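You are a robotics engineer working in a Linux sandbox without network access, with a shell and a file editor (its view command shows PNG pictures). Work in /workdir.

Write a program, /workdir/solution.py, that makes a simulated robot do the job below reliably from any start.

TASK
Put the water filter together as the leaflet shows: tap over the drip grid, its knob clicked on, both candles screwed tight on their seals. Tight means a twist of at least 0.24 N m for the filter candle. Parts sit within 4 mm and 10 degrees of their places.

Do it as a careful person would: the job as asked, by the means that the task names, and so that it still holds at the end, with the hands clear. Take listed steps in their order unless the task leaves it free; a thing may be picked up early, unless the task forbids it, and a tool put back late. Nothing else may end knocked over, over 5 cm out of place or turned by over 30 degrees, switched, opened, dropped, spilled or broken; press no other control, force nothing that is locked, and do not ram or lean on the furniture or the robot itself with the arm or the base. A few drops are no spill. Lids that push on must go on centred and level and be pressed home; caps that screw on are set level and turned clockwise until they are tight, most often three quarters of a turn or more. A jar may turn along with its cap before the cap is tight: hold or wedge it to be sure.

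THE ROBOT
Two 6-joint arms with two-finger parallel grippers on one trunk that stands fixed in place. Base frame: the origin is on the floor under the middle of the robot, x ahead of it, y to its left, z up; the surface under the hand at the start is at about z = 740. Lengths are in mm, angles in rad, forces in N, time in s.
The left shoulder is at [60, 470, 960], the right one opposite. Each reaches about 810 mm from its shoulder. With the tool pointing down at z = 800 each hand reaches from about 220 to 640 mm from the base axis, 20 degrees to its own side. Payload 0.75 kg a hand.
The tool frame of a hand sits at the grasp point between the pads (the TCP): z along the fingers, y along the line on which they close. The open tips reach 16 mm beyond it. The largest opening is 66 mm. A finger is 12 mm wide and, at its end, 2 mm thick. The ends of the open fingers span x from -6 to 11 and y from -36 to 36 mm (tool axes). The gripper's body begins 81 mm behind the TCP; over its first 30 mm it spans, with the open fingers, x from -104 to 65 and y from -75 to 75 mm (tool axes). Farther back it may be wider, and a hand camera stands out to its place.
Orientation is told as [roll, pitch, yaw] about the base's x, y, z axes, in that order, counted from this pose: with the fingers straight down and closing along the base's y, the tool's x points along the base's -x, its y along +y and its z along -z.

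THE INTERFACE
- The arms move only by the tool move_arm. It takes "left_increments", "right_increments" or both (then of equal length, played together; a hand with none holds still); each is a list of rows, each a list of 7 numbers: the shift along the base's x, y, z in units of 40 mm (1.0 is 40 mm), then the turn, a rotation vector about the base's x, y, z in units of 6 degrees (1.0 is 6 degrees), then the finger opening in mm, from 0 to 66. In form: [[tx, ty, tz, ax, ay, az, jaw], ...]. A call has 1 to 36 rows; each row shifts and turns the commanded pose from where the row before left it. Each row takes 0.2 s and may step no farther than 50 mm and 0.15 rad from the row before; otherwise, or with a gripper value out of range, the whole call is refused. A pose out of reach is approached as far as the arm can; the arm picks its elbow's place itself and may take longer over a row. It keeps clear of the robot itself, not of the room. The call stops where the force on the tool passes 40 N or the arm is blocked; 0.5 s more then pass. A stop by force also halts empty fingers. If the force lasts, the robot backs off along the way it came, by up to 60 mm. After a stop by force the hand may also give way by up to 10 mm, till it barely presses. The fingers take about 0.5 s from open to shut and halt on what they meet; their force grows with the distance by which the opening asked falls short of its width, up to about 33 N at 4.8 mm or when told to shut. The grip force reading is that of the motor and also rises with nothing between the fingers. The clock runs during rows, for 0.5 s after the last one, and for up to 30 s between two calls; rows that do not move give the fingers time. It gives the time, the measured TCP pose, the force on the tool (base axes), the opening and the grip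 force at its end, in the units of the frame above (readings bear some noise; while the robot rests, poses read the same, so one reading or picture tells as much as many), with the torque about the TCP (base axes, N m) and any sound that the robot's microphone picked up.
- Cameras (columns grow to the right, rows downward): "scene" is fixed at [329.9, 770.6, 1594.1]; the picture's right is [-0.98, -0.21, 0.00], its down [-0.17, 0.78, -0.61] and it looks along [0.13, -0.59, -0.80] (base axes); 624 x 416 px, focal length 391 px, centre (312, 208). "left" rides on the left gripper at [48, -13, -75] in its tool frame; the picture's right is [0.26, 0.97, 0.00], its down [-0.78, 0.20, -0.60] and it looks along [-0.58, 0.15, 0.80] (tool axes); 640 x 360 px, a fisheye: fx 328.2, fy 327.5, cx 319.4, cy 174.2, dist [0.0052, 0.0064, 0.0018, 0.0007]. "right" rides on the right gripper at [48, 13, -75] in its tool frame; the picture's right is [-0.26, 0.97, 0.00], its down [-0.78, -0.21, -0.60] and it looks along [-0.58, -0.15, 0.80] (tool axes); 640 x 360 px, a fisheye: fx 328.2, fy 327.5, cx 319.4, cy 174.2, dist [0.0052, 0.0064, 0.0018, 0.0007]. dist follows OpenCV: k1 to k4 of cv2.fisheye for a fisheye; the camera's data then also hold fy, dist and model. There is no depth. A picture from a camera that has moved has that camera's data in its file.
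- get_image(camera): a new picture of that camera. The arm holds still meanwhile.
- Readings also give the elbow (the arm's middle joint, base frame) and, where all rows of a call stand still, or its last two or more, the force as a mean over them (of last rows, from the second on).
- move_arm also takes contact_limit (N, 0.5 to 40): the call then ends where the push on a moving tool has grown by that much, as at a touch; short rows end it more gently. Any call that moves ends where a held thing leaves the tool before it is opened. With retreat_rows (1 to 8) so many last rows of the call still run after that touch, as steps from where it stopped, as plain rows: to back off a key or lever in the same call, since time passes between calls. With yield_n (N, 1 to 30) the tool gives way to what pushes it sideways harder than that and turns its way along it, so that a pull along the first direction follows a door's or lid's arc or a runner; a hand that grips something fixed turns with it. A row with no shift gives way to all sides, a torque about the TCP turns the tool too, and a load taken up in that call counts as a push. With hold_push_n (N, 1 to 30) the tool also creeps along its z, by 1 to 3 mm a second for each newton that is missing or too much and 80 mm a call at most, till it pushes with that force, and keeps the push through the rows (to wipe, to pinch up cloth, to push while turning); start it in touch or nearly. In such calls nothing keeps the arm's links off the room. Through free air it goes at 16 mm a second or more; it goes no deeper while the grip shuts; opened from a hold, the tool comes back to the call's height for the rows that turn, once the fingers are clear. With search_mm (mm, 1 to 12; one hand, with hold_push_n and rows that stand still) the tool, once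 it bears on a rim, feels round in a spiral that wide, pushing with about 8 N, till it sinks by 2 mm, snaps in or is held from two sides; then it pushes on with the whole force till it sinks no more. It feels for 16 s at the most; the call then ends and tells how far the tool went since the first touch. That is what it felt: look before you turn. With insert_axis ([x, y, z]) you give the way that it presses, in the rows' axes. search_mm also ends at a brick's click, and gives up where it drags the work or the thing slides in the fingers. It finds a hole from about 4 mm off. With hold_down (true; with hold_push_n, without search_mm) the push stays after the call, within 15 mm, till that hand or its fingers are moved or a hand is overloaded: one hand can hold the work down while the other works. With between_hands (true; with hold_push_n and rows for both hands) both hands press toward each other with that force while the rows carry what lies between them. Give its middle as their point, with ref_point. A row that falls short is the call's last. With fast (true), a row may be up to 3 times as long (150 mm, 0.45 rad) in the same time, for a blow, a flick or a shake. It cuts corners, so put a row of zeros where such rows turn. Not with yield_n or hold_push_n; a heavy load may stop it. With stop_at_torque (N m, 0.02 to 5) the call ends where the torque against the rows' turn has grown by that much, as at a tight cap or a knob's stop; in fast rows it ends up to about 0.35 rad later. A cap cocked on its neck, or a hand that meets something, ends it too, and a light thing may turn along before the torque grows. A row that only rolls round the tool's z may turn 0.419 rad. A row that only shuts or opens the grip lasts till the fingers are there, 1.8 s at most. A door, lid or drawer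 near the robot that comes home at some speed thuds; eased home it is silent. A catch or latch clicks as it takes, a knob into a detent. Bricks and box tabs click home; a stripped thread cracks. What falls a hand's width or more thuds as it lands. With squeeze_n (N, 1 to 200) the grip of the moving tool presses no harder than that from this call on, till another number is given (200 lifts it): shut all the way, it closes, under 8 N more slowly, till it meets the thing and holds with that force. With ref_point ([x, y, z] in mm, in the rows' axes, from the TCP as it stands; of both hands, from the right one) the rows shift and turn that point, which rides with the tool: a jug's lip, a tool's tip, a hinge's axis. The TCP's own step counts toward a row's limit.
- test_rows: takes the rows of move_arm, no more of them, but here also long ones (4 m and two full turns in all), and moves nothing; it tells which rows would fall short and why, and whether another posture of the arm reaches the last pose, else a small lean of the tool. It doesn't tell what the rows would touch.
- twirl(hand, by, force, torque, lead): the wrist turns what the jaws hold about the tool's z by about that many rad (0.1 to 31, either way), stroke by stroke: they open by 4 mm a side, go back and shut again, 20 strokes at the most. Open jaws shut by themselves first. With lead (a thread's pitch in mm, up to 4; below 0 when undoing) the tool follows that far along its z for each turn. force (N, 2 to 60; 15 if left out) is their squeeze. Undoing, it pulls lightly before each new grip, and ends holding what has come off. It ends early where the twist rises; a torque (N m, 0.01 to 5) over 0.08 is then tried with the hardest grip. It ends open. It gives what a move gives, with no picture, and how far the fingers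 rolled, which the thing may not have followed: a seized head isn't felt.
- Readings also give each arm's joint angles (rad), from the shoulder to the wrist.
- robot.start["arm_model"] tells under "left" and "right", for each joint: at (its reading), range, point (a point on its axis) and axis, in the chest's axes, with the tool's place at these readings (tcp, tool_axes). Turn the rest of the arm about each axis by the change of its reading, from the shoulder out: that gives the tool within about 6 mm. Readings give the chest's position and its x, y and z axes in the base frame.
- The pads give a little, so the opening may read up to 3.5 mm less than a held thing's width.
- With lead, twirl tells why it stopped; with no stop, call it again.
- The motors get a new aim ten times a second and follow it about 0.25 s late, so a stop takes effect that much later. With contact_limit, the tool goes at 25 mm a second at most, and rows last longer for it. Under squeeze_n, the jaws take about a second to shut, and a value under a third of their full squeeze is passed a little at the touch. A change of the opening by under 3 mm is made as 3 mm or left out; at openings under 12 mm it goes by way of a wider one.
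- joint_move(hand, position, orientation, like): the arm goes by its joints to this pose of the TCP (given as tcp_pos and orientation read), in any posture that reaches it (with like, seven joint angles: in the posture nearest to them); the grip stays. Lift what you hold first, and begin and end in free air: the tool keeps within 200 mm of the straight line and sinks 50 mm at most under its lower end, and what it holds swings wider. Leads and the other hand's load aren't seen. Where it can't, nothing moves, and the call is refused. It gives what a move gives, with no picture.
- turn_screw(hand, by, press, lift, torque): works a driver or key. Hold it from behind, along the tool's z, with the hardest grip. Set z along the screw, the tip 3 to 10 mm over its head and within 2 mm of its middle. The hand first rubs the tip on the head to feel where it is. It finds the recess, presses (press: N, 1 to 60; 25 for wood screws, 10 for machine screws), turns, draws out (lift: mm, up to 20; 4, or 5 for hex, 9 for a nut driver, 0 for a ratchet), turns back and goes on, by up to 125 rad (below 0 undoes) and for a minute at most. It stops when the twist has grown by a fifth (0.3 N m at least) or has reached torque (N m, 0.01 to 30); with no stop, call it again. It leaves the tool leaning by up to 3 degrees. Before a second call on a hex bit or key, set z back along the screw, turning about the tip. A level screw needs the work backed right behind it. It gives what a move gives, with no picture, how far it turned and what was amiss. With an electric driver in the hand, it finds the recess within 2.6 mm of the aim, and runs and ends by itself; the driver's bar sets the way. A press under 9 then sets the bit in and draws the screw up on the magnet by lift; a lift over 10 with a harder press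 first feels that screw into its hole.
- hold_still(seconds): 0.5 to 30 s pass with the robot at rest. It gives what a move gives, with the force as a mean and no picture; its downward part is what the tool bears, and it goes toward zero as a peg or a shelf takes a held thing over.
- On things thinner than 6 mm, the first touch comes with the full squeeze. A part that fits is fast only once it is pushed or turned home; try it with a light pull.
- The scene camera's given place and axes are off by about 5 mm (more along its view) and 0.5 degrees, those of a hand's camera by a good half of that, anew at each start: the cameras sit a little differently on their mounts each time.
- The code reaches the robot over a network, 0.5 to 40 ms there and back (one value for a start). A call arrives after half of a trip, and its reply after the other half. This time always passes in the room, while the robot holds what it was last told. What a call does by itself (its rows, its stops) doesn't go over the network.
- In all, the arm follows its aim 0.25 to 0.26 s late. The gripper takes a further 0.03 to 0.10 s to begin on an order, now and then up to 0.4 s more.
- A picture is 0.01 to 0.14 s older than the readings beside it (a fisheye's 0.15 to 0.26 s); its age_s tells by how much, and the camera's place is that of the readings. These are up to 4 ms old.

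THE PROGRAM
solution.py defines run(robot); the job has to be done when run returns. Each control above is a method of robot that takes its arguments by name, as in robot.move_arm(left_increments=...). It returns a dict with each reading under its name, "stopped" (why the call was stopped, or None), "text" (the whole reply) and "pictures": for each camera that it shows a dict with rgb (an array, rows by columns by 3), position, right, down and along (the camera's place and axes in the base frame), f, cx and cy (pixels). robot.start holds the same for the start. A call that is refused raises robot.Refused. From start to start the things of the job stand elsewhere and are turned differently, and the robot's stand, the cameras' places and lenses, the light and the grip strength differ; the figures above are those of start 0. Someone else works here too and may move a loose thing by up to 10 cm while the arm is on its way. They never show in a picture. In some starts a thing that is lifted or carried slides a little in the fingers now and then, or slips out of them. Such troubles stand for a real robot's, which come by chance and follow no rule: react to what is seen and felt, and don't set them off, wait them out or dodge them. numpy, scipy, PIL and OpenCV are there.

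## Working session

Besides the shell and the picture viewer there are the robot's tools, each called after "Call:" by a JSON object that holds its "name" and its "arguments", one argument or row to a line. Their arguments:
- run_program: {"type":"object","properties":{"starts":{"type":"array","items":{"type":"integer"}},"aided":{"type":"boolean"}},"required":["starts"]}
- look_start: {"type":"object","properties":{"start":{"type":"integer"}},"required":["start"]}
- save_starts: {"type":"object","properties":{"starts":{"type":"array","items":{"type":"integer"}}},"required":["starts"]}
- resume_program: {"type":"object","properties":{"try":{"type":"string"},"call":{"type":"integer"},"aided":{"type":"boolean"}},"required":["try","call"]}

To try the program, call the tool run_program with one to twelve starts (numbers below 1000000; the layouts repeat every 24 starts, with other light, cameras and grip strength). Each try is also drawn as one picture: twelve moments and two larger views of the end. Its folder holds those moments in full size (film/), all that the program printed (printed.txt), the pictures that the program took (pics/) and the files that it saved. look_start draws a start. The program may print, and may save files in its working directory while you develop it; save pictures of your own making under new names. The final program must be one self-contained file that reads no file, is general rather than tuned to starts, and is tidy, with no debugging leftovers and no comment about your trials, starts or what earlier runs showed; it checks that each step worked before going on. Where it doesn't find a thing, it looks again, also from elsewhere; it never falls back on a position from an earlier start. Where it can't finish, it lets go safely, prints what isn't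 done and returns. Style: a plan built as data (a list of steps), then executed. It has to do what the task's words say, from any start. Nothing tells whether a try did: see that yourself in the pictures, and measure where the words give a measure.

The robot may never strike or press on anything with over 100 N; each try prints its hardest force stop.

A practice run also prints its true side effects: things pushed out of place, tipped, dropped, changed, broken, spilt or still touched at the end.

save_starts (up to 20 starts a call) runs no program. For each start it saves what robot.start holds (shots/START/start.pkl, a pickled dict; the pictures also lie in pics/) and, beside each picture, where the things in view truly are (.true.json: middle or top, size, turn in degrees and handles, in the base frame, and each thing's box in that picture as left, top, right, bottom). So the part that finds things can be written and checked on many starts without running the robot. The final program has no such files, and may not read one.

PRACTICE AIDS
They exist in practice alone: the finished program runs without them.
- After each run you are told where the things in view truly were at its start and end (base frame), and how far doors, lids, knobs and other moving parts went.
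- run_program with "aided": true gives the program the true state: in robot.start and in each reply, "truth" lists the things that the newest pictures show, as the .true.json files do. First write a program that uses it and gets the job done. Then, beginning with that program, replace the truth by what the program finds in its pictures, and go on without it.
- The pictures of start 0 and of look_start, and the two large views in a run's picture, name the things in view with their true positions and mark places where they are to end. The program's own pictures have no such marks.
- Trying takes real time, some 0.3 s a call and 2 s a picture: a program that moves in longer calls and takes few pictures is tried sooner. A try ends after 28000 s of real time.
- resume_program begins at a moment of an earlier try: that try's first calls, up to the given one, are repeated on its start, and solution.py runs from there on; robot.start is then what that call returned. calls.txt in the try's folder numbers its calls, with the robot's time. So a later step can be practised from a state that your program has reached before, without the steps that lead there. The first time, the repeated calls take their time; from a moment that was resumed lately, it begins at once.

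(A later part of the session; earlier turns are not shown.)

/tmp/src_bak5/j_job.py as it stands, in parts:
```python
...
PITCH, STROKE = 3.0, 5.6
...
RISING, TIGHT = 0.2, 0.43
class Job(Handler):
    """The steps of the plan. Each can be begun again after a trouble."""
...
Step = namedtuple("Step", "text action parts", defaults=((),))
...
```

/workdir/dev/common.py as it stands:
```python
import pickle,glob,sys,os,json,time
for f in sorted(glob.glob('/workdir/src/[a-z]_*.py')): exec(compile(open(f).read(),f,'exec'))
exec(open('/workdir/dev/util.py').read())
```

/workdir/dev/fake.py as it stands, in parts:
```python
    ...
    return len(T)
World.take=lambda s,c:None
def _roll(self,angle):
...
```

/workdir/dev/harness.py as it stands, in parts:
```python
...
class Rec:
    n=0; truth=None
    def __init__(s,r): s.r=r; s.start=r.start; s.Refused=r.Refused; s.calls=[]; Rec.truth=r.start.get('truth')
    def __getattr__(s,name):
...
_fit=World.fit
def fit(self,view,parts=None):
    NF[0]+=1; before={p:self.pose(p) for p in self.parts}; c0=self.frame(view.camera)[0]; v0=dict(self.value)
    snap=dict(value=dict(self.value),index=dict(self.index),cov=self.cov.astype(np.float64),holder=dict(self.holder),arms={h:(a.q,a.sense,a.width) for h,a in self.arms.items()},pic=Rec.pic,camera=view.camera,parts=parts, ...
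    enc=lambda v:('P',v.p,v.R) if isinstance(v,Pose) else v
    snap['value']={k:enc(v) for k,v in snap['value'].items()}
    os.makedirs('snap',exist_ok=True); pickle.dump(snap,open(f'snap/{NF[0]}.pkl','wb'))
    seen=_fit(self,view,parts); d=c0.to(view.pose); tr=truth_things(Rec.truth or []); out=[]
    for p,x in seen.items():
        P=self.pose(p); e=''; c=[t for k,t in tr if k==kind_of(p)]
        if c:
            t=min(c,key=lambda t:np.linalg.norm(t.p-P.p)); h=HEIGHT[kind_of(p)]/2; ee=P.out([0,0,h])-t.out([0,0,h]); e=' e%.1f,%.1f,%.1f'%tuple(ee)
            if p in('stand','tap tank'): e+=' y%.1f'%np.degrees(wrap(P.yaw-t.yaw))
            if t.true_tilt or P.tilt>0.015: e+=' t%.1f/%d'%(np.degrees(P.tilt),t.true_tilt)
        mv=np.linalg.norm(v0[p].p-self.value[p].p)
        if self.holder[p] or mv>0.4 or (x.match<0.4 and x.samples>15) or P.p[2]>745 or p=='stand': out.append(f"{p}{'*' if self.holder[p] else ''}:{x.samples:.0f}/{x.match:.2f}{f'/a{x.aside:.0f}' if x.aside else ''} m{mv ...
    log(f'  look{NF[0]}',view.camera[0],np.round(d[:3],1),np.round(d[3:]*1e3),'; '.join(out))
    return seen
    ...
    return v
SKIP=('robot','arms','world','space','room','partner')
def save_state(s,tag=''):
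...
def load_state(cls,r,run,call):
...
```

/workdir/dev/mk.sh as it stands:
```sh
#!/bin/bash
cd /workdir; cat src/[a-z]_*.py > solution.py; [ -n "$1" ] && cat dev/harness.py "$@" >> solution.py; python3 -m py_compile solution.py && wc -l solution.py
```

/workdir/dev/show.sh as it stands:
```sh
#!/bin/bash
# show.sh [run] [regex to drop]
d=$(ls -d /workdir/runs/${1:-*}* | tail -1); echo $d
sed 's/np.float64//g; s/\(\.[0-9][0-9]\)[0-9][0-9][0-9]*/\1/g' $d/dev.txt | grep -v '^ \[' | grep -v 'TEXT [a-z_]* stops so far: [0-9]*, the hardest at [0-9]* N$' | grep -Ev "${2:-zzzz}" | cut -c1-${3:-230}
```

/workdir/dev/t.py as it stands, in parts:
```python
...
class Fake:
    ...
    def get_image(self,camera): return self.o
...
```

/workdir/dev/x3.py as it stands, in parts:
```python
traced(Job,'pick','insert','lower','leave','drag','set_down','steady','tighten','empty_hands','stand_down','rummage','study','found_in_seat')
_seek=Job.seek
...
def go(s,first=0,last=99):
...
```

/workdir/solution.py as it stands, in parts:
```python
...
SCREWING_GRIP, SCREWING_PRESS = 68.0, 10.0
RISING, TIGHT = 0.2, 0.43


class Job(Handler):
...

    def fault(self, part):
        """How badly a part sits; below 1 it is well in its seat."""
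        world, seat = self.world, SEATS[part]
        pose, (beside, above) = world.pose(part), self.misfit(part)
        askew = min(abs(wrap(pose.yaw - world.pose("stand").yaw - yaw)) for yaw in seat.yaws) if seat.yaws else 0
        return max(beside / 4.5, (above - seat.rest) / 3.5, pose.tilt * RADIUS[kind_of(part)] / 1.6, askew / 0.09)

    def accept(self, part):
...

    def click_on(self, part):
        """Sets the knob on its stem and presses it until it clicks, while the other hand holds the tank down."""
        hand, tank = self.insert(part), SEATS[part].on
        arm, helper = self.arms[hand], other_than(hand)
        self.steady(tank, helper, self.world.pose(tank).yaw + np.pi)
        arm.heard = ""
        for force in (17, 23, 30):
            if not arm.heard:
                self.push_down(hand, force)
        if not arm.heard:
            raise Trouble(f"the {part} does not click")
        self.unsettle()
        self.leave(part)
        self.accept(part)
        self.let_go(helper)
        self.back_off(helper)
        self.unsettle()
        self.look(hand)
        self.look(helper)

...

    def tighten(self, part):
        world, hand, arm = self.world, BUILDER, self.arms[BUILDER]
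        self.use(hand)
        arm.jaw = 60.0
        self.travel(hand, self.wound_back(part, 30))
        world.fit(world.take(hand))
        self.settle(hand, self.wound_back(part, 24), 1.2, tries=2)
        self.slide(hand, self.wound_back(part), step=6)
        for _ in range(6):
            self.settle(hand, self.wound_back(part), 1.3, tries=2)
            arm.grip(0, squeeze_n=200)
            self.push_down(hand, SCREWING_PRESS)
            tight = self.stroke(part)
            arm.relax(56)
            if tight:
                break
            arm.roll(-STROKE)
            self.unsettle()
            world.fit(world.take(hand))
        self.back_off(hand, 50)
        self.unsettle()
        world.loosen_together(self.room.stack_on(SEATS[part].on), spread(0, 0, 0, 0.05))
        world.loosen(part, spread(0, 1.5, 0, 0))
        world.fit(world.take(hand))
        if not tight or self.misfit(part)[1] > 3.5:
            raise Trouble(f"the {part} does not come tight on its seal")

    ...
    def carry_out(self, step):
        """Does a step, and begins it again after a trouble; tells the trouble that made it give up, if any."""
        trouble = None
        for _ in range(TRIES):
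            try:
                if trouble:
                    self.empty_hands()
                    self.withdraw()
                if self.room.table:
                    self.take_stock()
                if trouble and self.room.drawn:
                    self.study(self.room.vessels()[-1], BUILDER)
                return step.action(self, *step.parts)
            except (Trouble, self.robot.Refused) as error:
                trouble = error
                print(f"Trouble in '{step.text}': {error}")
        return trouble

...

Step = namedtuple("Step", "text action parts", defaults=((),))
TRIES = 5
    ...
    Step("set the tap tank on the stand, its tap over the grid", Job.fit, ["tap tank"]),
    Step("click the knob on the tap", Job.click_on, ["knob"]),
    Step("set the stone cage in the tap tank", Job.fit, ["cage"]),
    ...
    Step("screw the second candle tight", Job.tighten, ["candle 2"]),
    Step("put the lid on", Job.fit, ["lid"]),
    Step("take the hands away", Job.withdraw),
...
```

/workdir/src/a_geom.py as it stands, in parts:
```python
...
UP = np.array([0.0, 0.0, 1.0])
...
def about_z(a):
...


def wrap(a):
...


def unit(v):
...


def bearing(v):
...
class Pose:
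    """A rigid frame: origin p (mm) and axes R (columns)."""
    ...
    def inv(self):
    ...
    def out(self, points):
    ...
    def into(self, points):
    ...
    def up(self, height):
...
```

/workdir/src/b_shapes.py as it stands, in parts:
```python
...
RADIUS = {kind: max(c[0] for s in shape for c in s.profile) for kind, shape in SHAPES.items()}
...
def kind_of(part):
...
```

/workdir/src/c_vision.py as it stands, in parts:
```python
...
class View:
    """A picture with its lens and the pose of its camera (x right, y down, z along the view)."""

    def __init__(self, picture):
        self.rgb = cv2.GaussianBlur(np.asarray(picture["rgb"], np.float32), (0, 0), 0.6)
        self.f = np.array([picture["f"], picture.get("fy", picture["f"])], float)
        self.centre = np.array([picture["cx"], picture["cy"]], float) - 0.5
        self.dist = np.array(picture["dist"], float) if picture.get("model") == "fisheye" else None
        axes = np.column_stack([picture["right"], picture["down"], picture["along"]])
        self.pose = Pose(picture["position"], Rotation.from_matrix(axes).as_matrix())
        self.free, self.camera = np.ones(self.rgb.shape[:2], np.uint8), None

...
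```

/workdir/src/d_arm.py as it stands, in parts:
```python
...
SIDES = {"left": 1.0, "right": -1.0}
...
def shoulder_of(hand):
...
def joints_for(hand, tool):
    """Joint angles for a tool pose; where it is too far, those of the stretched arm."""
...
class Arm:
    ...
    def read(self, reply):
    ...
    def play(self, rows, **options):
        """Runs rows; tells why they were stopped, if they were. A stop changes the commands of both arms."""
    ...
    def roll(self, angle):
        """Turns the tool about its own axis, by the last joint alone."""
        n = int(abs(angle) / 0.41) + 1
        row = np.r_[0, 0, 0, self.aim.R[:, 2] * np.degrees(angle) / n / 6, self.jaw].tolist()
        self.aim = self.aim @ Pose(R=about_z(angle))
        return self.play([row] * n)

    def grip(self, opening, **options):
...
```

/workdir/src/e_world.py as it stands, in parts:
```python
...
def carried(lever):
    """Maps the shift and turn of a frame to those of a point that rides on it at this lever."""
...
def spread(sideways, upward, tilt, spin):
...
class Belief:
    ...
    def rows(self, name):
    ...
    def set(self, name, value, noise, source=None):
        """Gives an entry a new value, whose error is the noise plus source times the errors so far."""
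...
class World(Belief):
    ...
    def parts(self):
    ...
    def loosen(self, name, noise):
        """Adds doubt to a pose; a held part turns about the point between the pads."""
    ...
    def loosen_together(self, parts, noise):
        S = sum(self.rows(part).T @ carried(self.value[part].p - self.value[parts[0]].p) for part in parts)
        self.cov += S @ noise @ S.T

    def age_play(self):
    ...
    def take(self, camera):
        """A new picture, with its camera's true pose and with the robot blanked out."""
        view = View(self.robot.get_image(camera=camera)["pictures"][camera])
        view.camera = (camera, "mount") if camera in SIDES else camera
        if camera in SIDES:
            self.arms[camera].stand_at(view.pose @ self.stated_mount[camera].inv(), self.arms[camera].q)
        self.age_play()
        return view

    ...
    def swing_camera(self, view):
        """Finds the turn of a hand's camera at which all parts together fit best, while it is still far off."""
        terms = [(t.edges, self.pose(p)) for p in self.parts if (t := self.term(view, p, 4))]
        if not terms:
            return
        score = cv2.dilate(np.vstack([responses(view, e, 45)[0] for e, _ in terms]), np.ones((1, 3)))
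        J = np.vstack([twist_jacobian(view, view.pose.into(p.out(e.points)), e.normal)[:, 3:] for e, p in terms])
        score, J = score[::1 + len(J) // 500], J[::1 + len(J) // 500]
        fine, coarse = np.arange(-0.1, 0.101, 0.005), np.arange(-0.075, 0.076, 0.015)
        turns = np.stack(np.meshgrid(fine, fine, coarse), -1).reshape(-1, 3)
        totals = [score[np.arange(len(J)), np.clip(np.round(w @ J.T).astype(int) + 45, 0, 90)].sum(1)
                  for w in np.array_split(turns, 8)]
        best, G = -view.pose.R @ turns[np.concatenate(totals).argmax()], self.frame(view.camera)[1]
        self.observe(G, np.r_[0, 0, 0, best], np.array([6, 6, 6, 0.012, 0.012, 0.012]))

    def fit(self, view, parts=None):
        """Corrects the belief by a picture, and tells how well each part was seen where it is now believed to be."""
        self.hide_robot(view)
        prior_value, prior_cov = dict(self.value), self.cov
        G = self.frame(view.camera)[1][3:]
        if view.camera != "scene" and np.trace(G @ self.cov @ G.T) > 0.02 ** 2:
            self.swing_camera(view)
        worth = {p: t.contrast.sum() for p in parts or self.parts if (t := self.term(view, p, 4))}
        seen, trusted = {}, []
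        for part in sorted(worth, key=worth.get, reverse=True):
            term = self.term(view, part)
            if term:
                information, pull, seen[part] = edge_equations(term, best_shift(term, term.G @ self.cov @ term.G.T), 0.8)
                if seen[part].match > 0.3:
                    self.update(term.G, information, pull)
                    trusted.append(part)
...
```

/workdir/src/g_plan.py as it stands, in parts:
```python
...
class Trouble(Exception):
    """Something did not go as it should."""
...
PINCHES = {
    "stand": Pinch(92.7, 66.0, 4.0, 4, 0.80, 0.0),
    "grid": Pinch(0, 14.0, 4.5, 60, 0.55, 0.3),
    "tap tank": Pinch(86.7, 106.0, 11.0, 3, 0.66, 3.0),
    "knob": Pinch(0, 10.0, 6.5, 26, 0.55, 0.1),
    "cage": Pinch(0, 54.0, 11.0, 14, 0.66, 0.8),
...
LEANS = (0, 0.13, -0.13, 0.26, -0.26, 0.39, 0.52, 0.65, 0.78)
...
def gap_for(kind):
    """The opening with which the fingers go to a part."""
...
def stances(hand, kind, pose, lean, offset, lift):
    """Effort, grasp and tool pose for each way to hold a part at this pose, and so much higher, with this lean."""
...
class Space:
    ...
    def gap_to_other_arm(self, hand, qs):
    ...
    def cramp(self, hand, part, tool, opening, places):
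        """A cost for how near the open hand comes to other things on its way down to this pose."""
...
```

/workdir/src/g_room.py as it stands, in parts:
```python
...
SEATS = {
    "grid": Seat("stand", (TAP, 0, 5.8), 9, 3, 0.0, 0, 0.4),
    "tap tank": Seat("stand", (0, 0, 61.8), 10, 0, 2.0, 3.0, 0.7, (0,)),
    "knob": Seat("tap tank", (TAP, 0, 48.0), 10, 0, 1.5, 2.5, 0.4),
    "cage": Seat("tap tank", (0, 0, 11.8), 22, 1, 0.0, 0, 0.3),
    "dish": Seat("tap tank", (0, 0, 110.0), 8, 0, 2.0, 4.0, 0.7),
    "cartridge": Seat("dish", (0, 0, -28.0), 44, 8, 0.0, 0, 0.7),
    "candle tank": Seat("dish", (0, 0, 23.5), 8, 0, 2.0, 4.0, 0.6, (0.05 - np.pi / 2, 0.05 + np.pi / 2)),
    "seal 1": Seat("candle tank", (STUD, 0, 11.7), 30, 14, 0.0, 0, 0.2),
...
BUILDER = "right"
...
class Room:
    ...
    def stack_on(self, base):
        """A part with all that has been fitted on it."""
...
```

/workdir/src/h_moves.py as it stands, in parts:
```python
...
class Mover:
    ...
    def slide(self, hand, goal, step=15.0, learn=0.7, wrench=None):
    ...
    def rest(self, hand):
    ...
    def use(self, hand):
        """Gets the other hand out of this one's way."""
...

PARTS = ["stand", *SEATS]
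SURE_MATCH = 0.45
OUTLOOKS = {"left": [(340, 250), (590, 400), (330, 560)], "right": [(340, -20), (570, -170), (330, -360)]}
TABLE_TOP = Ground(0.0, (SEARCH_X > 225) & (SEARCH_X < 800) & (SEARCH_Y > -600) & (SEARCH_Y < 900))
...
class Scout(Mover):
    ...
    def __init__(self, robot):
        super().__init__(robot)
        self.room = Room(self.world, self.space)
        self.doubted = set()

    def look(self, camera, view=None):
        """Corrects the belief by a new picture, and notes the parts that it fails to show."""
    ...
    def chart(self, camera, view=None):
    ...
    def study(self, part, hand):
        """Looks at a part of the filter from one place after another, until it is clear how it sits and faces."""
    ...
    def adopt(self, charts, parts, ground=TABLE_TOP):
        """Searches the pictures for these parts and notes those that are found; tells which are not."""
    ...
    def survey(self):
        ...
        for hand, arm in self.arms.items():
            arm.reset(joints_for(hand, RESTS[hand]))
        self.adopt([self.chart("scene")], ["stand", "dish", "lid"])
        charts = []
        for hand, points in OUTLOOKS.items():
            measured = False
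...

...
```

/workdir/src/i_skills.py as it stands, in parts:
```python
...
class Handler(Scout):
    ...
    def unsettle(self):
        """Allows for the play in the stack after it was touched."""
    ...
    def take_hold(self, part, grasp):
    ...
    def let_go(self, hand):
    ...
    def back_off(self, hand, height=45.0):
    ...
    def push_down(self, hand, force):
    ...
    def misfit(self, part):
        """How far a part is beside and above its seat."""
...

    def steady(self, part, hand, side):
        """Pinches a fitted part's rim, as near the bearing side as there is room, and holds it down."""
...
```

View /tmp/ov.png

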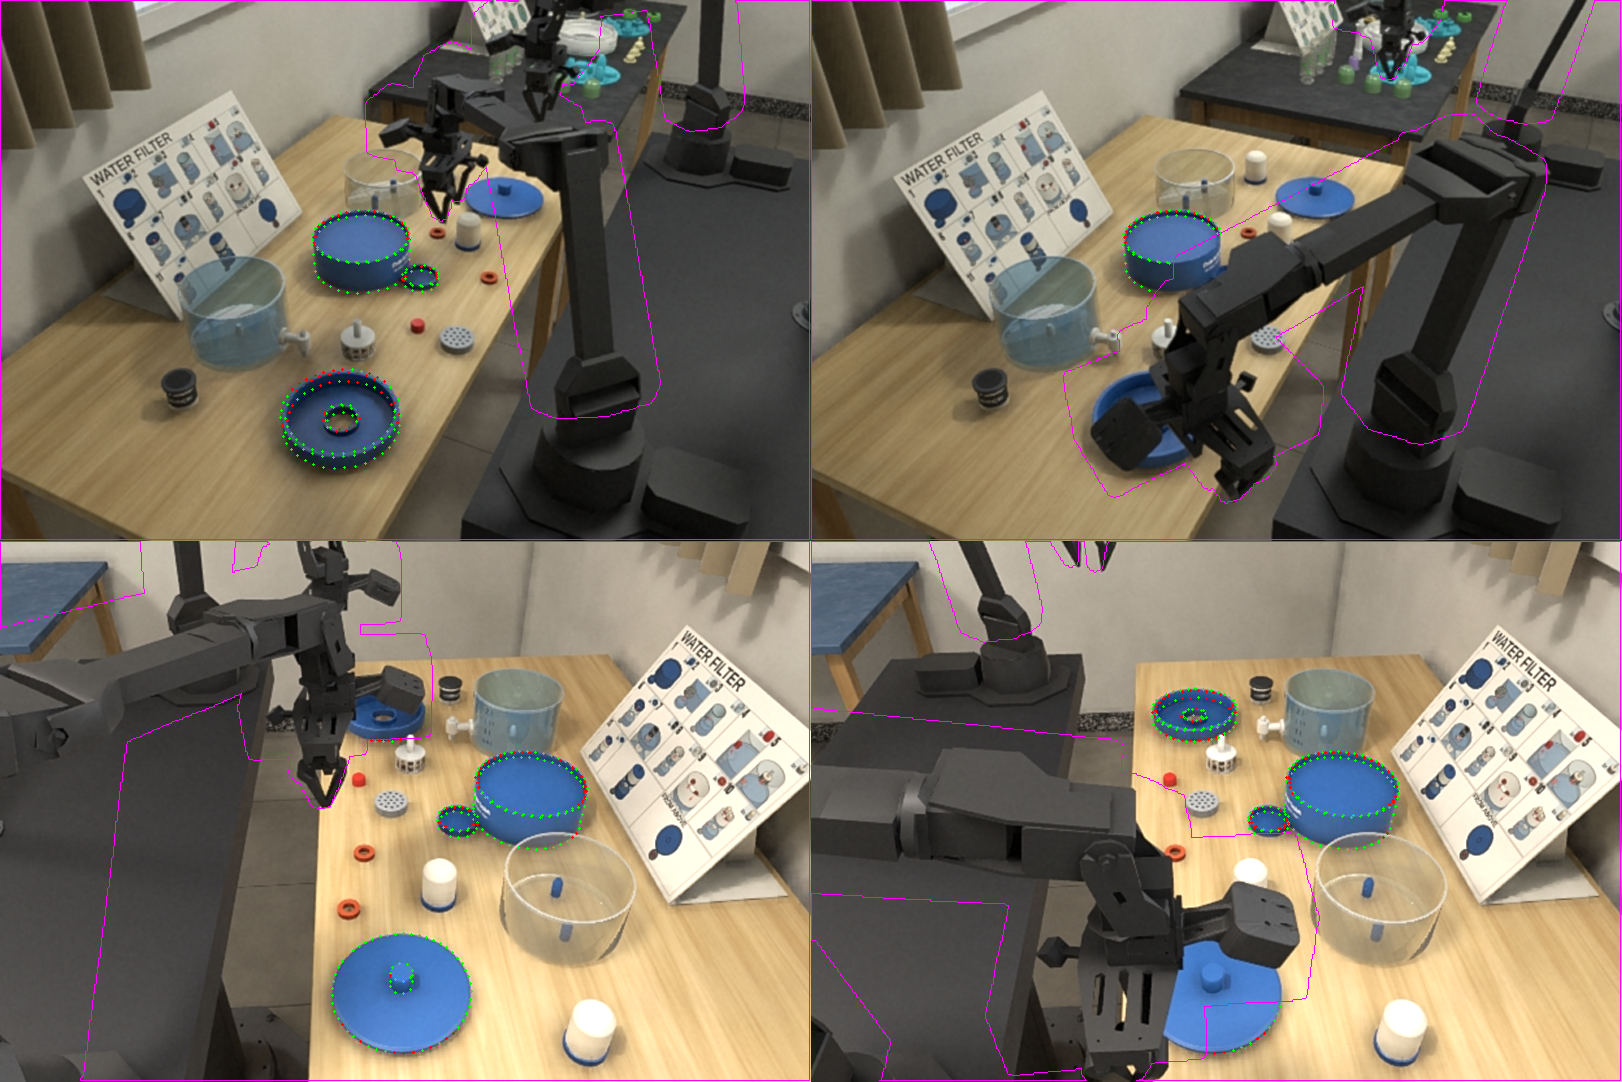

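```bash
cd /workdir && python3 - <<'EOF'
import re
def sub(f,a,b,n=1):
    s=open(f).read(); assert s.count(a)==n,(f,a,s.count(a)); open(f,'w').write(s.replace(a,b))
# View knows its camera
sub('src/c_vision.py','''    def __init__(self, picture):
''','''    def __init__(self, picture, camera=None):
''')
sub('src/c_vision.py','np.uint8), None','np.uint8), camera')
sub('src/e_world.py','''        view = View(self.robot.get_image(camera=camera)["pictures"][camera])
        view.camera = (camera, "mount") if camera in SIDES else camera
''','''        picture = self.robot.get_image(camera=camera)["pictures"][camera]
        view = View(picture, (camera, "mount") if camera in SIDES else camera)
''')
sub('src/e_world.py','''        """A new picture, with its camera's true pose and with the robot blanked out."""''','''        """A new picture; that of a hand's camera also tells where its arm has come to rest."""''')
sub('src/e_world.py','''    def fit(self, view, parts=None):''','''    def fit(self, view):''')
sub('src/e_world.py','''for p in parts or self.parts if''','''for p in self.parts if''')
sub('dev/harness.py','seen=_fit(self,view,parts)','seen=_fit(self,view)')
sub('src/h_moves.py','''        self.doubted = set()
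''','''        self.doubted = set()
        self.first_sight = self.chart("scene", View(robot.start["pictures"]["scene"], "scene"))
''')
sub('src/h_moves.py','''        self.adopt([self.chart("scene")], ["stand", "dish", "lid"])
        charts = []
''','''        overview, charts = self.chart("scene"), []
        self.adopt([self.first_sight, overview], LANDMARKS)
        self.world.loosen_together(self.world.parts, spread(12, 0, 0, 0.01))
        self.look("scene", overview.view)
''')
sub('src/h_moves.py','''PARTS = ["stand", *SEATS]
''','''PARTS = ["stand", *SEATS]
LANDMARKS = ["stand", "dish", "lid"]
''')
sub('src/e_world.py','''        S = sum(self.rows(part).T @ carried(self.value[part].p - self.value[parts[0]].p) for part in parts)
        self.cov += S @ noise @ S.T
''','''        """Adds a doubt that these parts share, as if they turned about the first of them."""
        S = np.zeros((len(self.cov), 6))
        for part in parts:
            S[self.index[part]] = carried(self.value[part].p - self.value[parts[0]].p)
        self.cov += S @ noise @ S.T
''')
# roll: let the wrist come to rest
sub('src/d_arm.py','''        """Turns the tool about its own axis, by the last joint alone."""
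        n = int(abs(angle) / 0.41) + 1
        row = np.r_[0, 0, 0, self.aim.R[:, 2] * np.degrees(angle) / n / 6, self.jaw].tolist()
        self.aim = self.aim @ Pose(R=about_z(angle))
        return self.play([row] * n)
''','''        """Turns the tool about its own axis, by the last joint alone; after a long turn it waits for the wrist."""
        n = int(abs(angle) / 0.41) + 1
        row = np.r_[0, 0, 0, self.aim.R[:, 2] * np.degrees(angle) / n / 6, self.jaw].tolist()
        self.aim = self.aim @ Pose(R=about_z(angle))
        return self.play([row] * n + [[0.0] * 6 + [self.jaw]] * (2 if n > 4 else 0))
''')
sub('src/g_room.py','(0.05 - np.pi / 2, 0.05 + np.pi / 2)','(0.02 - np.pi / 2, 0.02 + np.pi / 2)')
# rim grasp, steady, twist
s=open('src/i_skills.py').read(); i=s.index('    def steady(')
s=s[:i]+'''    def take_rim(self, part, hand, side):
        """Pinches a fitted part's rim, as near the bearing side as there is room."""
        pose, space = self.world.pose(part), self.space
        options = [(cost + 4 * lean ** 2 + 2 * wrap(grasp.bearing - side) ** 2, grasp, tool)
                   for lean in LEANS if lean <= PINCHES[part].lean
                   for cost, grasp, tool in stances(hand, part, pose, lean, 0, 35)]
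        for _, grasp, tool in sorted(options, key=lambda o: o[0])[:60]:
            if (space.gap_to_other_arm(hand, [joints_for(hand, tool.up(h)) for h in (0, 40)]) > 0
                    and space.cramp(hand, part, tool, gap_for(part), None) < 3):
                return self.take_hold(part, grasp)
        raise Trouble(f"the {part} cannot be held by its rim")

    def twist(self, part, hand, angle):
        """Turns a fitted vessel in its seat, by its rim, and bears some of its weight meanwhile."""
        world, stack = self.world, self.room.stack_on(part)
        self.take_rim(part, hand, bearing(shoulder_of(hand) - world.pose(part).p))
        axis, tool = Pose(world.pose(part).p), world.pose(hand)
        turned = lambda a: axis @ Pose(R=about_z(a)) @ axis.inv()
        goal, weight = turned(angle) @ tool, sum(PINCHES[kind_of(p)].weight for p in stack)
        self.slide(hand, goal, step=3, learn=0, wrench=weight * np.r_[0.3 * unit(goal.p - tool.p) + 0.3 * UP, 0, 0, 0])
        done = bearing(axis.into(world.pose(hand).p)) - bearing(axis.into(tool.p))
        for p in stack:
            world.value[p] = turned(wrap(done)) @ world.value[p]
        world.loosen_together(stack, spread(0, 0, 0, 0.03))
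        self.let_go(hand)
        self.back_off(hand)
        self.unsettle()
'''
open('src/i_skills.py','w').write(s)
sub('src/j_job.py','''        self.steady(tank, helper, self.world.pose(tank).yaw + np.pi)
''','''        self.take_rim(tank, helper, self.world.pose(tank).yaw + np.pi)
        self.push_down(helper, 9)
''')
sub('src/j_job.py','''    def fault(self, part):
        """How badly a part sits; below 1 it is well in its seat."""
        world, seat = self.world, SEATS[part]
        pose, (beside, above) = world.pose(part), self.misfit(part)
        askew = min(abs(wrap(pose.yaw - world.pose("stand").yaw - yaw)) for yaw in seat.yaws) if seat.yaws else 0
        return max(beside / 4.5, (above - seat.rest) / 3.5, pose.tilt * RADIUS[kind_of(part)] / 1.6, askew / 0.09)
''','''    def askew(self, part):
        """By how much a part is turned from the nearest way that it may face."""
        turned = self.world.pose(part).yaw - self.world.pose("stand").yaw
        return min((wrap(turned - yaw) for yaw in SEATS[part].yaws or [turned]), key=abs)

    def fault(self, part):
        """How badly a part sits; below 1 it is well in its seat."""
        cocked, (beside, above) = self.world.pose(part).tilt * RADIUS[kind_of(part)], self.misfit(part)
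        return max(beside / 4.5, (above - SEATS[part].rest) / 3.5, cocked / 1.6, abs(self.askew(part)) / 0.2)
''')
sub('src/j_job.py','''    def click_on(self, part):''','''    def square_up(self, part, bearable):
        """Turns a fitted vessel true if it is askew by more than is bearable."""
        for _ in range(3):
            if abs(self.askew(part)) > bearable:
                self.use(BUILDER)
                self.twist(part, BUILDER, -self.askew(part))
                self.study(part, BUILDER)
        if abs(self.askew(part)) > MOST_ASKEW:
            raise Trouble(f"the {part} does not face the right way")

    def click_on(self, part):''')
sub('src/j_job.py','''RISING, TIGHT = 0.2, 0.43
''','''RISING, TIGHT = 0.2, 0.43
MOST_ASKEW = 0.15
''')
sub('src/j_job.py','''    def tighten(self, part):''','''    def see_dragged(self, part):
        """Looks how far the vessels have been dragged round by a candle."""
        world = self.world
        self.unsettle()
        world.loosen_together([part] + [p for p in self.room.stack_on("stand") if p != part], spread(0, 0, 0, 0.05))
        world.loosen_together(self.room.stack_on(SEATS[part].on), spread(0, 0, 0, 0.04))
        world.fit(world.take(BUILDER))

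    def tighten(self, part):''')
sub('src/j_job.py','''            arm.roll(-STROKE)
            self.unsettle()
            world.fit(world.take(hand))
        self.back_off(hand, 50)
        self.unsettle()
        world.loosen_together(self.room.stack_on(SEATS[part].on), spread(0, 0, 0, 0.05))
        world.loosen(part, spread(0, 1.5, 0, 0))
        world.fit(world.take(hand))
''','''            arm.roll(-STROKE)
            self.see_dragged(part)
        self.back_off(hand, 50)
        world.loosen(part, spread(0, 1.5, 0, 0))
        self.see_dragged(part)
''')
sub('src/j_job.py','''    Step("click the knob''','''    Step("turn the tap true over the grid", Job.square_up, ["tap tank", 0.045]),
    Step("click the knob''')
sub('src/j_job.py','''    Step("put the lid on"''','''    Step("turn the candle tank true", Job.square_up, ["candle tank", 0.075]),
    Step("put the lid on"''')
sub('src/j_job.py','step.action(self, *step.parts)','step.action(self, *step.arguments)')
sub('src/j_job.py','"text action parts"','"text action arguments"')
sub('dev/x3.py',"'steady'","'take_rim','twist'")
sub('dev/harness.py',"SKIP=('robot',","SKIP=('first_sight','robot',")
EOF
grep -n "steady\|\.camera" src/*.py dev/t4.py | head -20; cat dev/t4.py
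```

```text
src/c_vision.py:15:        self.free, self.camera = np.ones(self.rgb.shape[:2], np.uint8), camera
src/e_world.py:226:        view.pose, view.free = self.frame(view.camera)[0], np.ones_like(view.free)
src/e_world.py:229:            own = view.camera == (hand, "mount")
src/e_world.py:235:        view.pose, camera_errors = self.frame(view.camera)
src/e_world.py:252:        best, G = -view.pose.R @ turns[np.concatenate(totals).argmax()], self.frame(view.camera)[1]
src/e_world.py:259:        G = self.frame(view.camera)[1][3:]
src/e_world.py:260:        if view.camera != "scene" and np.trace(G @ self.cov @ G.T) > 0.02 ** 2:
src/e_world.py:287:        view.pose = self.frame(view.camera)[0]
exec(open('/workdir/dev/fake.py').read())
_route=Space.route
def route(self,hand,goal):
    legs=_route(self,hand,goal); W=self.world; p=W.held_by(hand); A=W.arms[hand]
    qs=sum(legs,[])
    if qs:
        c=self.clearance(hand,[W.links(hand,q).tool for q in qs],max(A.width,A.jaw),p and (kind_of(p),W.value[p]))
        e=min(self.clearance(hand,[t],max(A.width,A.jaw),p and (kind_of(p),W.value[p])) for t in (W.pose(hand),goal))
        if c<min(e-2,10): print('  tight',hand,p,W.pose(hand).p.round(),goal.p.round(),round(c),round(e))
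    return legs
Space.route=route
for shot in map(int,sys.argv[1:]):
    r=Fake(shot); s=Job(r); r.job=s; W=s.world; seed(W,shot); s.room.table=TABLES.get(shot%24,Table(285,-548,750)); t=time.time()
    for h in ('right','left'): s.arms[h].reset(joints_for(h,RESTS[h]))
    out=[]
    for st in PLAN[1:]:
        e=s.carry_out(st); out.append(f'{r.n}'+(f'/{r.short}' if r.short else ''))
        if e: print('GIVE UP',st.text); break
    print('==',shot,' '.join(out),round(time.time()-t),flush=True)
```

```bash
cd /workdir && sed -i "s/Rec.truth=r.start.get('truth')$/Rec.truth=r.start.get('truth'); Rec.pic=r.start.get('pictures',{}).get('scene')/" dev/harness.py && cat > dev/r.py <<'EOF'
def run(robot):
    s=load_state(Job,Rec(robot),'025_start124',171); go(s,4,6)
EOF
dev/mk.sh dev/x3.py dev/r.py && OMP_NUM_THREADS=1 python3 dev/t4.py 0
```

```text
2310 solution.pyTraceback (most recent call last):
  File "/workdir/dev/t4.py", line 17, in <module>
    e=s.carry_out(st); out.append(f'{r.n}'+(f'/{r.short}' if r.short else ''))
  File "/workdir/src/j_job.py", line 242, in carry_out
    return step.action(self, *step.arguments)
           ~~~~~~~~~~~^^^^^^^^^^^^^^^^^^^^^^^
  File "/workdir/src/j_job.py", line 176, in tighten
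    world.fit(world.take(hand))
    ~~~~~~~~~^^^^^^^^^^^^^^^^^^
  File "/workdir/src/e_world.py", line 257, in fit
    self.hide_robot(view)
    ~~~~~~~~~~~~~~~^^^^^^
  File "/workdir/src/e_world.py", line 226, in hide_robot
    view.pose, view.free = self.frame(view.camera)[0], np.ones_like(view.free)
                                      ^^^^^^^^^^^
AttributeError: 'NoneType' object has no attribute 'camera'
```

Call:
{"name": "resume_program", "arguments": {
  "try": "025_start124",
  "call": 171,
  "aided": true
}}

```text
start 124: the program ran to its end; ended at 553 s after 59 calls; force stops 0; side effects: none; picture: runs/027_start124/film.png
truly, at the start (base frame, mm): filter stand middle [572.0, 76.0, 776.0], turned -88.0 degrees; drip grid middle [352.0, 203.0, 749.0], turned 108.0 degrees; tap tank middle [657.0, 322.0, 799.0], turned -90.0 degrees; stone cage middle [470.0, 242.0, 774.0], turned 53.0 degrees; middle dish middle [426.0, 506.0, 756.0], turned 94.0 degrees; carbon cartridge middle [691.0, 468.0, 765.0], turned 100.0 degrees; candle tank middle [667.0, -162.0, 788.0], turned -93.0 degrees; filter lid middle [439.0, -253.0, 762.0], turned 78.0 degrees; rubber seal middle [342.0, 125.0, 744.0], turned 66.0 degrees; rubber seal middle [390.0, -4.0, 744.0], turned 120.0 degrees; tap knob middle [453.0, 346.0, 749.0], turned 121.0 degrees; filter candle middle [435.0, -87.0, 776.0], turned 89.0 degrees; filter candle middle [623.0, -346.0, 776.0], turned 97.0 degrees
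truly, at the end (base frame, mm): filter stand middle [348.0, -132.0, 776.0], turned -90.0 degrees; drip grid middle [253.0, -132.0, 755.0], turned 130.0 degrees; tap tank middle [357.0, -131.0, 861.0], turned -91.0 degrees; stone cage middle [356.0, -507.0, 774.0], turned 24.0 degrees; middle dish middle [426.0, 506.0, 756.0], turned 94.0 degrees; carbon cartridge middle [691.0, 468.0, 765.0], turned 100.0 degrees; candle tank middle [667.0, -162.0, 788.0], turned -93.0 degrees; filter lid middle [437.0, -355.0, 762.0], turned 78.0 degrees; rubber seal middle [317.0, 69.0, 744.0], turned 119.0 degrees; tap knob middle [255.0, -129.0, 859.0], turned 137.0 degrees; filter candle middle [552.0, -258.0, 776.0], turned 89.0 degrees; filter candle middle [623.0, -346.0, 776.0], turned 97.0 degrees
```

```bash
cd /workdir && dev/show.sh 027 zzzz 220 | sed -n '1,/STEP 5/p'; sed -i 's/^World.take=lambda s,c:None/World.take=lambda s,c:None\nWorld.fit=lambda s,v:{}/' dev/fake.py; cat > dev/r.py <<'EOF'
def run(robot):
    s=load_state(Job,Rec(robot),'025_start120',499)
    s.world.loosen_together(s.room.stack_on('stand'),spread(3,0,0,0.08)); s.world.loosen_together(s.room.stack_on('candle tank'),spread(0,0,0,0.08)); s.look('right'); s.look('scene'); go(s,16)
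EOF
dev/mk.sh dev/x3.py dev/r.py
```

```text
/workdir/runs/027_start124
Sun Dec 27 19:10:52 2026 cpus 2
 322 #171 STEP 4 turn the tap true over the grid clock 
 325 #172   look43 s [-0.5 -0.  -0.4] [ 0. -1. -0.] stand:98/0.53/a8 m0.2 e-0.2,0.8,0.2 y-0.2; tap tank:97/0.50/a14 m0.4 e-0.5,-0.1,0.1 y-0.1; grid:12/0.60 m1.3 e0.0,1.1,0.1
 330 #173   mv l 29 [ 205  697 1010] err [ 0.3 -1.4  2.7] [  4 -11   1  -1   1   1] F [-1  0  1] w 65.4  
 331 #174 TWIST tap tank right 0.06
 331 #174 TAKE_RIM tap tank right -2.32
 334 #175   mv r 13 [ 343 -209  961] err [1.  0.9 0.5] [ 0  5 -8  1  5 -4] F [7 5 2] w 19.8  
 336 #176   look44 right [ 0.7 -0.1 -0.7] [-0. -2.  0.] stand:162/0.44 m0.3 e-0.5,0.8,0.3 y-0.2; tap tank:142/0.48 m0.9 e-0.2,0.7,0.3 y-0.1
 338 #177   mv r 4 [ 342 -208  941] err [-1.  -0.5 -0.8] [ 2 -1  4 -2 -1  4] F [4 4 1] w 19.8  
 340 #178   mv r 5 [ 341 -207  913] err [ 0.4 -1.  -0.3] [-2 -1  3 -1 -3 -3] F [ 2  2 -1] w 19.8  
 345 #180   mv r 5 [ 347 -209  914] err [ 0.   0.4 -0.8] [ 0  5 -5  1  5 -2] F [-11  -8   0] w 2.3 push 
 349 #182   mv r 6 [ 347 -209  959] err [ 0.9  0.7 -0.2] [ 0  2 -3  0 -2 -3] F [7 6 1] w 12.5  
 349 #182 STUDY tap tank right
 352 #183   mv r 12 [ 296 -167 1043] err [-0.9 -0.3 -0.5] [ 0 -2  5  3 -2  3] F [-1 -3 -4] w 65.7  
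 355 #184   look45 right [-0.5  0.2  0. ] [ 2. -1.  2.] tap tank:413/0.49/a32 m2.4 e0.7,0.8,0.5 y-0.1; stand:316/0.50 m1.0 e0.1,1.6,0.4 y0.6; grid:27/0.69 m0.7 e0.4,0.9,0.2
 355 #184 TWIST tap tank right 0.04
 355 #184 TAKE_RIM tap tank right -2.33
 359 #185   mv r 13 [ 344 -210  960] err [ 1.  -0.3 -0.8] [-1  3 -1 -2 -1 -5] F [ 0 -2 -2] w 20.9  
 362 #186   look46 right [ 0.6 -0.4 -1. ] [-2.  1. -1.] stand:172/0.53 m0.2 e-0.1,1.6,0.4 y0.6; tap tank:128/0.57 m0.2 e0.6,1.0,0.5 y-0.1
 364 #187   mv r 4 [ 344 -209  941] err [-0.4  0.2  0.9] [ 1 -2  0 -1  1  4] F [-3 -2 -4] w 20.9  
 365 #188   mv r 5 [ 343 -208  914] err [0.3 0.7 0.2] [ 1  2 -3 -1  1  0] F [1 0 0] w 20.9  
 370 #190   mv r 3 [ 348 -208  915] err [-0.5  0.6 -0.1] [ 1  1 -1  3  1 -9] F [-10  -6  -1] w 3.0 push 
 374 #192   mv r 6 [ 348 -209  961] err [-0.4 -0.4 -1.4] [ 0 -2  7 -1 -7  0] F [4 4 1] w 12.9  
 374 #192 STUDY tap tank right
 378 #193   mv r 12 [ 298 -168 1043] err [-1.4 -0.6  0.5] [ 2 -4  3  1  2  6] F [-3 -2 -3] w 65.7  
 380 #194   look47 right [-0.3 -0.3  0.2] [-1. -1.  2.] tap tank:410/0.51/a32 m1.1 e0.6,0.9,0.5 y0.6; stand:317/0.50/a14 m0.5 e-0.6,1.0,0.5 y0.0; grid:27/0.68 m0.9 e-0.3,0.1,0.3
 380 #194 === STATE 194 before step 5
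 380 #194 STEP 5 click the knob on the tap clock 
2311 solution.py
```

Call:
{"name": "resume_program", "arguments": {
  "try": "025_start120",
  "call": 499,
  "aided": true
}}

```text
start 120: the program ran to its end; ended at 1164 s after 46 calls; force stops 0; side effects: none; picture: runs/028_start120/film.png
truly, at the start (base frame, mm): filter stand middle [607.0, 82.0, 776.0], turned -98.0 degrees; drip grid middle [382.0, 85.0, 749.0], turned 97.0 degrees; tap tank middle [663.0, 362.0, 799.0], turned -92.0 degrees; stone cage middle [456.0, 304.0, 774.0], turned 100.0 degrees; middle dish middle [418.0, 458.0, 756.0], turned 85.0 degrees; carbon cartridge middle [586.0, 526.0, 765.0], turned 101.0 degrees; candle tank middle [664.0, -151.0, 788.0], turned -81.0 degrees; filter lid middle [425.0, -275.0, 762.0], turned 86.0 degrees; rubber seal middle [338.0, 12.0, 744.0], turned 75.0 degrees; rubber seal middle [358.0, -71.0, 744.0], turned 77.0 degrees; tap knob middle [365.0, 183.0, 749.0], turned 120.0 degrees; filter candle middle [487.0, -99.0, 776.0], turned 85.0 degrees; filter candle middle [583.0, -337.0, 776.0], turned 81.0 degrees
truly, at the end (base frame, mm): filter stand middle [350.0, -129.0, 776.0], turned -106.0 degrees; drip grid middle [258.0, -103.0, 755.0], turned 100.0 degrees; tap tank middle [357.0, -131.0, 861.0], turned -106.0 degrees; stone cage middle [382.0, -138.0, 848.0], turned 61.0 degrees; middle dish middle [381.0, -140.0, 928.0], turned -76.0 degrees; carbon cartridge middle [381.0, -140.0, 909.0], turned 95.0 degrees; candle tank middle [380.0, -141.0, 983.0], turned -98.0 degrees; filter lid middle [380.0, -142.0, 1045.0], turned 86.0 degrees; tap knob middle [259.0, -103.0, 859.0], turned 140.0 degrees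; filter candle middle [374.0, -182.0, 992.0], turned 121.0 degrees; filter candle middle [385.0, -99.0, 992.0], turned 54.0 degrees
```

```bash
cd /workdir && dev/show.sh 028 zzzz 320 | sed -n '1,/STEP 18/p'
```

```text
/workdir/runs/028_start120
Sun Dec 27 19:19:59 2026 cpus 2
1109 #500   look114 right [ 0.2 -0.3  0.3] [ 0. -1.  1.] candle tank:203/0.73 m6.8 e-5.7,1.9,0.6; dish:125/0.23 m8.0 e0.6,-1.8,-0.1; candle 2:115/0.77 m0.8 e-6.4,0.7,1.6; candle 1:79/0.56 m13.2 e-5.4,2.2,0.3
1112 #501   look115 s [-0.3 -0.1  0. ] [ 0. -0.  0.] candle tank:80/0.48 m0.0 e-5.7,1.9,0.6; dish:53/0.58 m1.6 e-1.0,-1.8,-0.1; tap tank:32/0.48 m3.0 e-4.7,-0.3,0.3 y6.5; stand:26/0.52 m2.5 e-3.1,3.4,0.6 y6.1; candle 2:24/0.50 m0.2 e-6.5,0.5,1.6; candle 1:23/0.39 m0.2 e-5.3,2.4,0.3; cage:12/0.77 m2.9 e-4.3,0.1,0.0
1112 #501 STEP 16 turn the candle tank true clock 
1114 #502   look116 s [-0.2 -0.  -0. ] [ 0. -0.  0.] candle tank:80/0.48 m0.1 e-5.5,1.9,0.6; dish:54/0.59 m0.6 e-1.5,-1.8,-0.1; tap tank:32/0.48 m0.5 e-5.1,-0.6,0.3 y5.9; stand:26/0.56 m0.5 e-3.3,2.9,0.6 y5.6; candle 2:24/0.47 m0.1 e-6.4,0.4,1.5; candle 1:23/0.40 m0.2 e-5.2,2.4,0.3; cage:12/0.74 m0.4 e-4.7,-0.1,0.0
1114 #502 TWIST candle tank right 0.24
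1114 #502 TAKE_RIM candle tank right -2.33
1120 #503   mv r 12 [ 336 -213 1070] err [-0.7 -0.3  1.4] [-4 -7  4  9 -4 -4] F [-4 -4 -6] w 20.6  
1123 #504   look117 right [-0.6 -0.1 -0.2] [-2. -0.  4.] candle 2:97/0.75 m0.4 e-6.0,0.3,1.6; candle tank:80/0.56 m0.5 e-5.2,1.6,0.6; candle 1:63/0.58 m0.7 e-4.9,1.9,0.2; dish:55/0.15 m1.3 e-0.3,-2.1,-0.1
1125 #505   mv r 4 [ 336 -213 1051] err [-0.   0.7  0.9] [ 1  2 -6  1  4 -3] F [5 6 4] w 20.6  
1126 #506   mv r 5 [ 336 -213 1024] err [0.1 0.5 0.2] [-1  0 -1  4  0 -3] F [3 2 1] w 20.6  
1153 #508   mv r 15 [ 356 -220 1025] err [ 0.2 -0.4 -0.1] [ 0  1 -1 -2  3 -1] F [-11  -4  -1] w 2.5 push 
1159 #510   mv r 6 [ 356 -220 1069] err [-1.4  0.2  0. ] [ 1 -1  1  4  3 -1] F [1 2 0] w 12.6  
1159 #510 STUDY candle tank right
1163 #511   mv r 12 [ 337 -175 1166] err [-0.6  0.1  0.6] [ 2  4 -8 -1  8  3] F [7 7 9] w 65.9  
1166 #512   look118 right [-0.4 -0.5  0.6] [ 1. -1. -1.] candle tank:291/0.69 m0.5 e-5.5,1.2,0.6; dish:136/0.29 m0.3 e-1.1,-1.3,-0.1; candle 2:86/0.75 m0.3 e-6.1,0.2,1.5; candle 1:74/0.60 m0.7 e-5.4,1.5,0.2; knob:10/0.30 m0.6 e-9.6,-14.0,0.3; grid:8/0.27 m0.6 e-5.2,-9.3,0.2; tap tank:6/0.60 m0.5 e-4.3,-0.8,0.3 y6.6; st
1172 #513   mv r 20 [ 389 -160 1234] err [ 0.6  0.1 -0.7] [  1  -6  14  -4 -12   0] F [ 9  7 13] w 65.9  
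1175 #514   look119 right [-0.6  0.5  0.4] [2. 0. 1.] candle tank:334/0.71 m0.4 e-5.2,0.9,0.6; dish:170/0.26 m0.5 e-0.7,-1.6,-0.1; candle 1:74/0.60 m0.4 e-5.6,1.1,0.2; candle 2:70/0.59 m0.7 e-5.5,-0.1,1.4; knob:21/0.26 m0.3 e-9.3,-13.9,0.3; tap tank:6/0.15 m0.3 e-4.1,-0.9,0.3 y6.4
1181 #515   mv r 16 [ 334 -471 1009] err [-1.6  1.4  1. ] [ 4 -4  0  1  8  5] F [3 1 3] w 65.9  
1187 #517   mv l 26 [ 355   34 1130] err [ 1.2  0.8 -0.9] [-1  3 -3 -5  4  2] F [1 0 0] w 65.9  
1190 #518   look120 left [-1.1 -0.2  0.1] [-0.  1. -3.] candle tank:304/0.53 m0.4 e-4.9,0.8,0.6; dish:117/0.31 m0.7 e0.0,-1.7,-0.1; candle 1:74/0.58 m0.5 e-5.1,0.9,0.3; candle 2:40/0.46 m0.2 e-5.3,-0.2,1.3; tap tank:17/0.25 m1.0 e-3.7,-1.8,0.3 y6.6; stand:7/0.21 m0.3 e-2.5,2.3,0.6 y5.8
1193 #519   mv l 8 [ 254   19 1146] err [-0.4 -1.  -0. ] [ 1  1 -1  2 -3  0] F [ 2 -3  0] w 65.9  
1196 #520   look121 left [ 0.5  0.7 -0.1] [ 1. -1.  2.] candle tank:297/0.58 m0.2 e-4.7,0.6,0.6; dish:103/0.29 m0.4 e0.2,-2.1,-0.1; candle 1:68/0.69 m0.4 e-5.5,0.8,0.3; candle 2:54/0.44 m0.7 e-4.7,-0.4,1.3; tap tank:34/0.35 m0.3 e-3.4,-1.8,0.3 y6.3; stand:15/0.31 m0.0 e-2.5,2.3,0.6 y5.6
1196 #520 === STATE 520 before step 17
1196 #520 STEP 17 put the lid on clock 
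1199 #521   look122 s [-0.1 -0.   0.1] [0. 0. 0.] stand:91/0.56/a10 m0.8 e-2.8,1.5,0.6 y0.8; candle tank:82/0.44 m0.2 e-4.9,0.6,0.6; dish:53/0.53 m0.4 e-0.2,-2.1,-0.1; tap tank:39/0.46/a6 m0.4 e-3.7,-1.7,0.3 y0.2; candle 1:22/0.47 m0.1 e-5.6,0.8,0.3; cage:21/0.63 m0.4 e-3.4,-1.2,-0.0; candle 2:17/0.40 m0.2 e-4.9,-0.4,1
1199 #521 INSERT lid
1205 #522   mv l 27 [ 206  699 1010] err [-0.8 -0.7  0.8] [-5 -8  5  5 -3 -8] F [-2 -1 -3] w 65.9  
1206 #523 PICK lid Grasp(hand='right', bearing=5.23, side=1, lean=0)
1208 #524   mv r 11 [ 415 -367  825] err [-0.2  0.8 -0.4] [ 4  2 -1 -4  1  5] F [-2  0 -2] w 46.0  
1210 #525   look123 right [-0.2  0.3 -0.1] [0. 1. 1.] lid:127/0.64 m0.8 e-5.3,0.4,-0.2; stand:30/0.61 m0.7 e-2.5,0.8,0.5 y0.7
1212 #526   mv r 4 [ 414 -368  805] err [-1.8 -1.2 -1. ] [ 0  0  5 -4 -1  1] F [ 0 -1 -2] w 46.0  
1213 #527   mv r 1 [ 414 -368  805] err [2.2 0.4 1.5] [-1 -1 -5  1  1  3] F [-1  0 -1] w 46.0  
1214 #528   mv r 1 [ 414 -368  805] err [-0.8 -0.6  0.3] [-1 -1  1  1  4  1] F [-1 -1 -2] w 46.0  
1216 #529   mv r 5 [ 414 -368  779] err [-1.  -0.3 -0.9] [ 1  3 -1 -3  5  7] F [-6 -2 -2] w 46.0  
1220 #531   mv r 4 [ 414 -369  801] err [ 1.  -0.4  1.2] [-2 -3  0  2 -1 -5] F [ 6  1 -3] w 29.6  
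1223 #532   look124 right [0.1 0.2 0.2] [ 0. -1. -0.] lid*:109/0.68 m1.1 e-5.0,0.7,0.9; stand:24/0.50 m0.2 e-2.5,0.6,0.5 y0.6
1231 #533   mv r 28 [ 378 -137 1088] err [1.4 0.1 4.3] [ -2   1 -17  -1   6   1] F [3 3 0] w 29.6  
1234 #534   look125 right [ 0.  0. -0.] [-0.  0.  0.] lid*:109/0.68 m0.1 e-4.3,1.6,-0.8 t0.6/1
1237 #535   mv r 4 [ 377 -137 1074] err [ 0.4 -0.  -2.3] [  0  -2  11  -3 -11   3] F [ 1  1 -3] w 29.6  
1240 #536   look126 right [ 0.  0. -0.] [-0. -0.  0.] lid*:110/0.67 m0.0 e-4.9,1.2,-0.5
1240 #536 offered [ 0.5 13.7]
1240 #536 LOWER lid [[ 1. -0.  0.]
1264 #537   mv r 26 [ 377 -137 1056] err [ 0.1 -0.4  3.8] [ 0 -6 -3 -1  0  0] F [-1  0 -3] w 29.6 push 
1264 #537 lowered [0.1 1.7]
1264 #537 LEAVE lid
1268 #539   mv r 6 [ 377 -137 1106] err [0.1 0.4 0.4] [ 1  4 -8 -1  6  0] F [-2  0 -2] w 35.7  
1268 #539 STUDY lid right
1270 #540   mv r 9 [ 306 -186 1202] err [ 1.3  0.1 -0.5] [-1  6 -6 -3  4 -5] F [6 6 7] w 65.5  
1273 #541   look127 right [ 0.2 -0.3 -0.2] [-1.  0. -1.] lid:156/0.77 m1.2 e-6.0,1.4,-2.1; dish:12/0.67 m1.9 e-0.7,-0.3,-0.1
1273 #541 FAULT lid 0.39 [1.8 0.1] tilt 0.007 yaw -164.6
1273 #541    TRUE candle tank [380.0, -141.0, 983.0] -98.0 0 [935.0, 1031.0]
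1273 #541    TRUE filter lid [380.0, -142.0, 1045.0] 86.0 0 [1023.0, 1068.0]
1273 #541 === STATE 541 before step 18
1273 #541 STEP 18 take the hands away clock 
```

```bash
cd /workdir && python3 - <<'EOF'
def sub(f,a,b,n=1):
    s=open(f).read(); assert s.count(a)==n,(f,a,s.count(a)); open(f,'w').write(s.replace(a,b))
sub('src/j_job.py','''        for _ in range(3):
            if abs(self.askew(part)) > bearable:
                self.use(BUILDER)
                self.twist(part, BUILDER, -self.askew(part))
                self.study(part, BUILDER)
        if abs(self.askew(part)) > MOST_ASKEW:
''','''        if abs(self.askew(part)) > bearable:
            self.see_tap()
        for _ in range(3):
            if abs(self.askew(part)) > bearable:
                self.use(BUILDER)
                self.twist(part, BUILDER, -self.askew(part))
                self.see_tap()
        if abs(self.askew(part)) > MOST_ASKEW:
''')
sub('src/j_job.py','''    def square_up(self, part, bearable):''','''    def see_tap(self):
        """Measures anew which way the filter faces."""
        self.world.loosen_together(self.room.stack_on("stand"), spread(0.7, 0, 0, 0.05))
        self.study("tap tank", BUILDER)

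    def square_up(self, part, bearable):''')
sub('src/i_skills.py','''        self.back_off(hand)
        self.unsettle()
''','''        self.back_off(hand)
        self.unsettle()
        self.look(hand)
''')
EOF
cat > dev/r.py <<'EOF'
def run(robot):
    s=load_state(Job,Rec(robot),'025_start120',437); go(s,15)
EOF
dev/mk.sh dev/x3.py dev/r.py; OMP_NUM_THREADS=1 python3 dev/t4.py 0
```

```text
2318 solution.py
== 0 13 85 98 98 117 131 146 158 172 187 203 215 264 276 325 325 337 339 38
```

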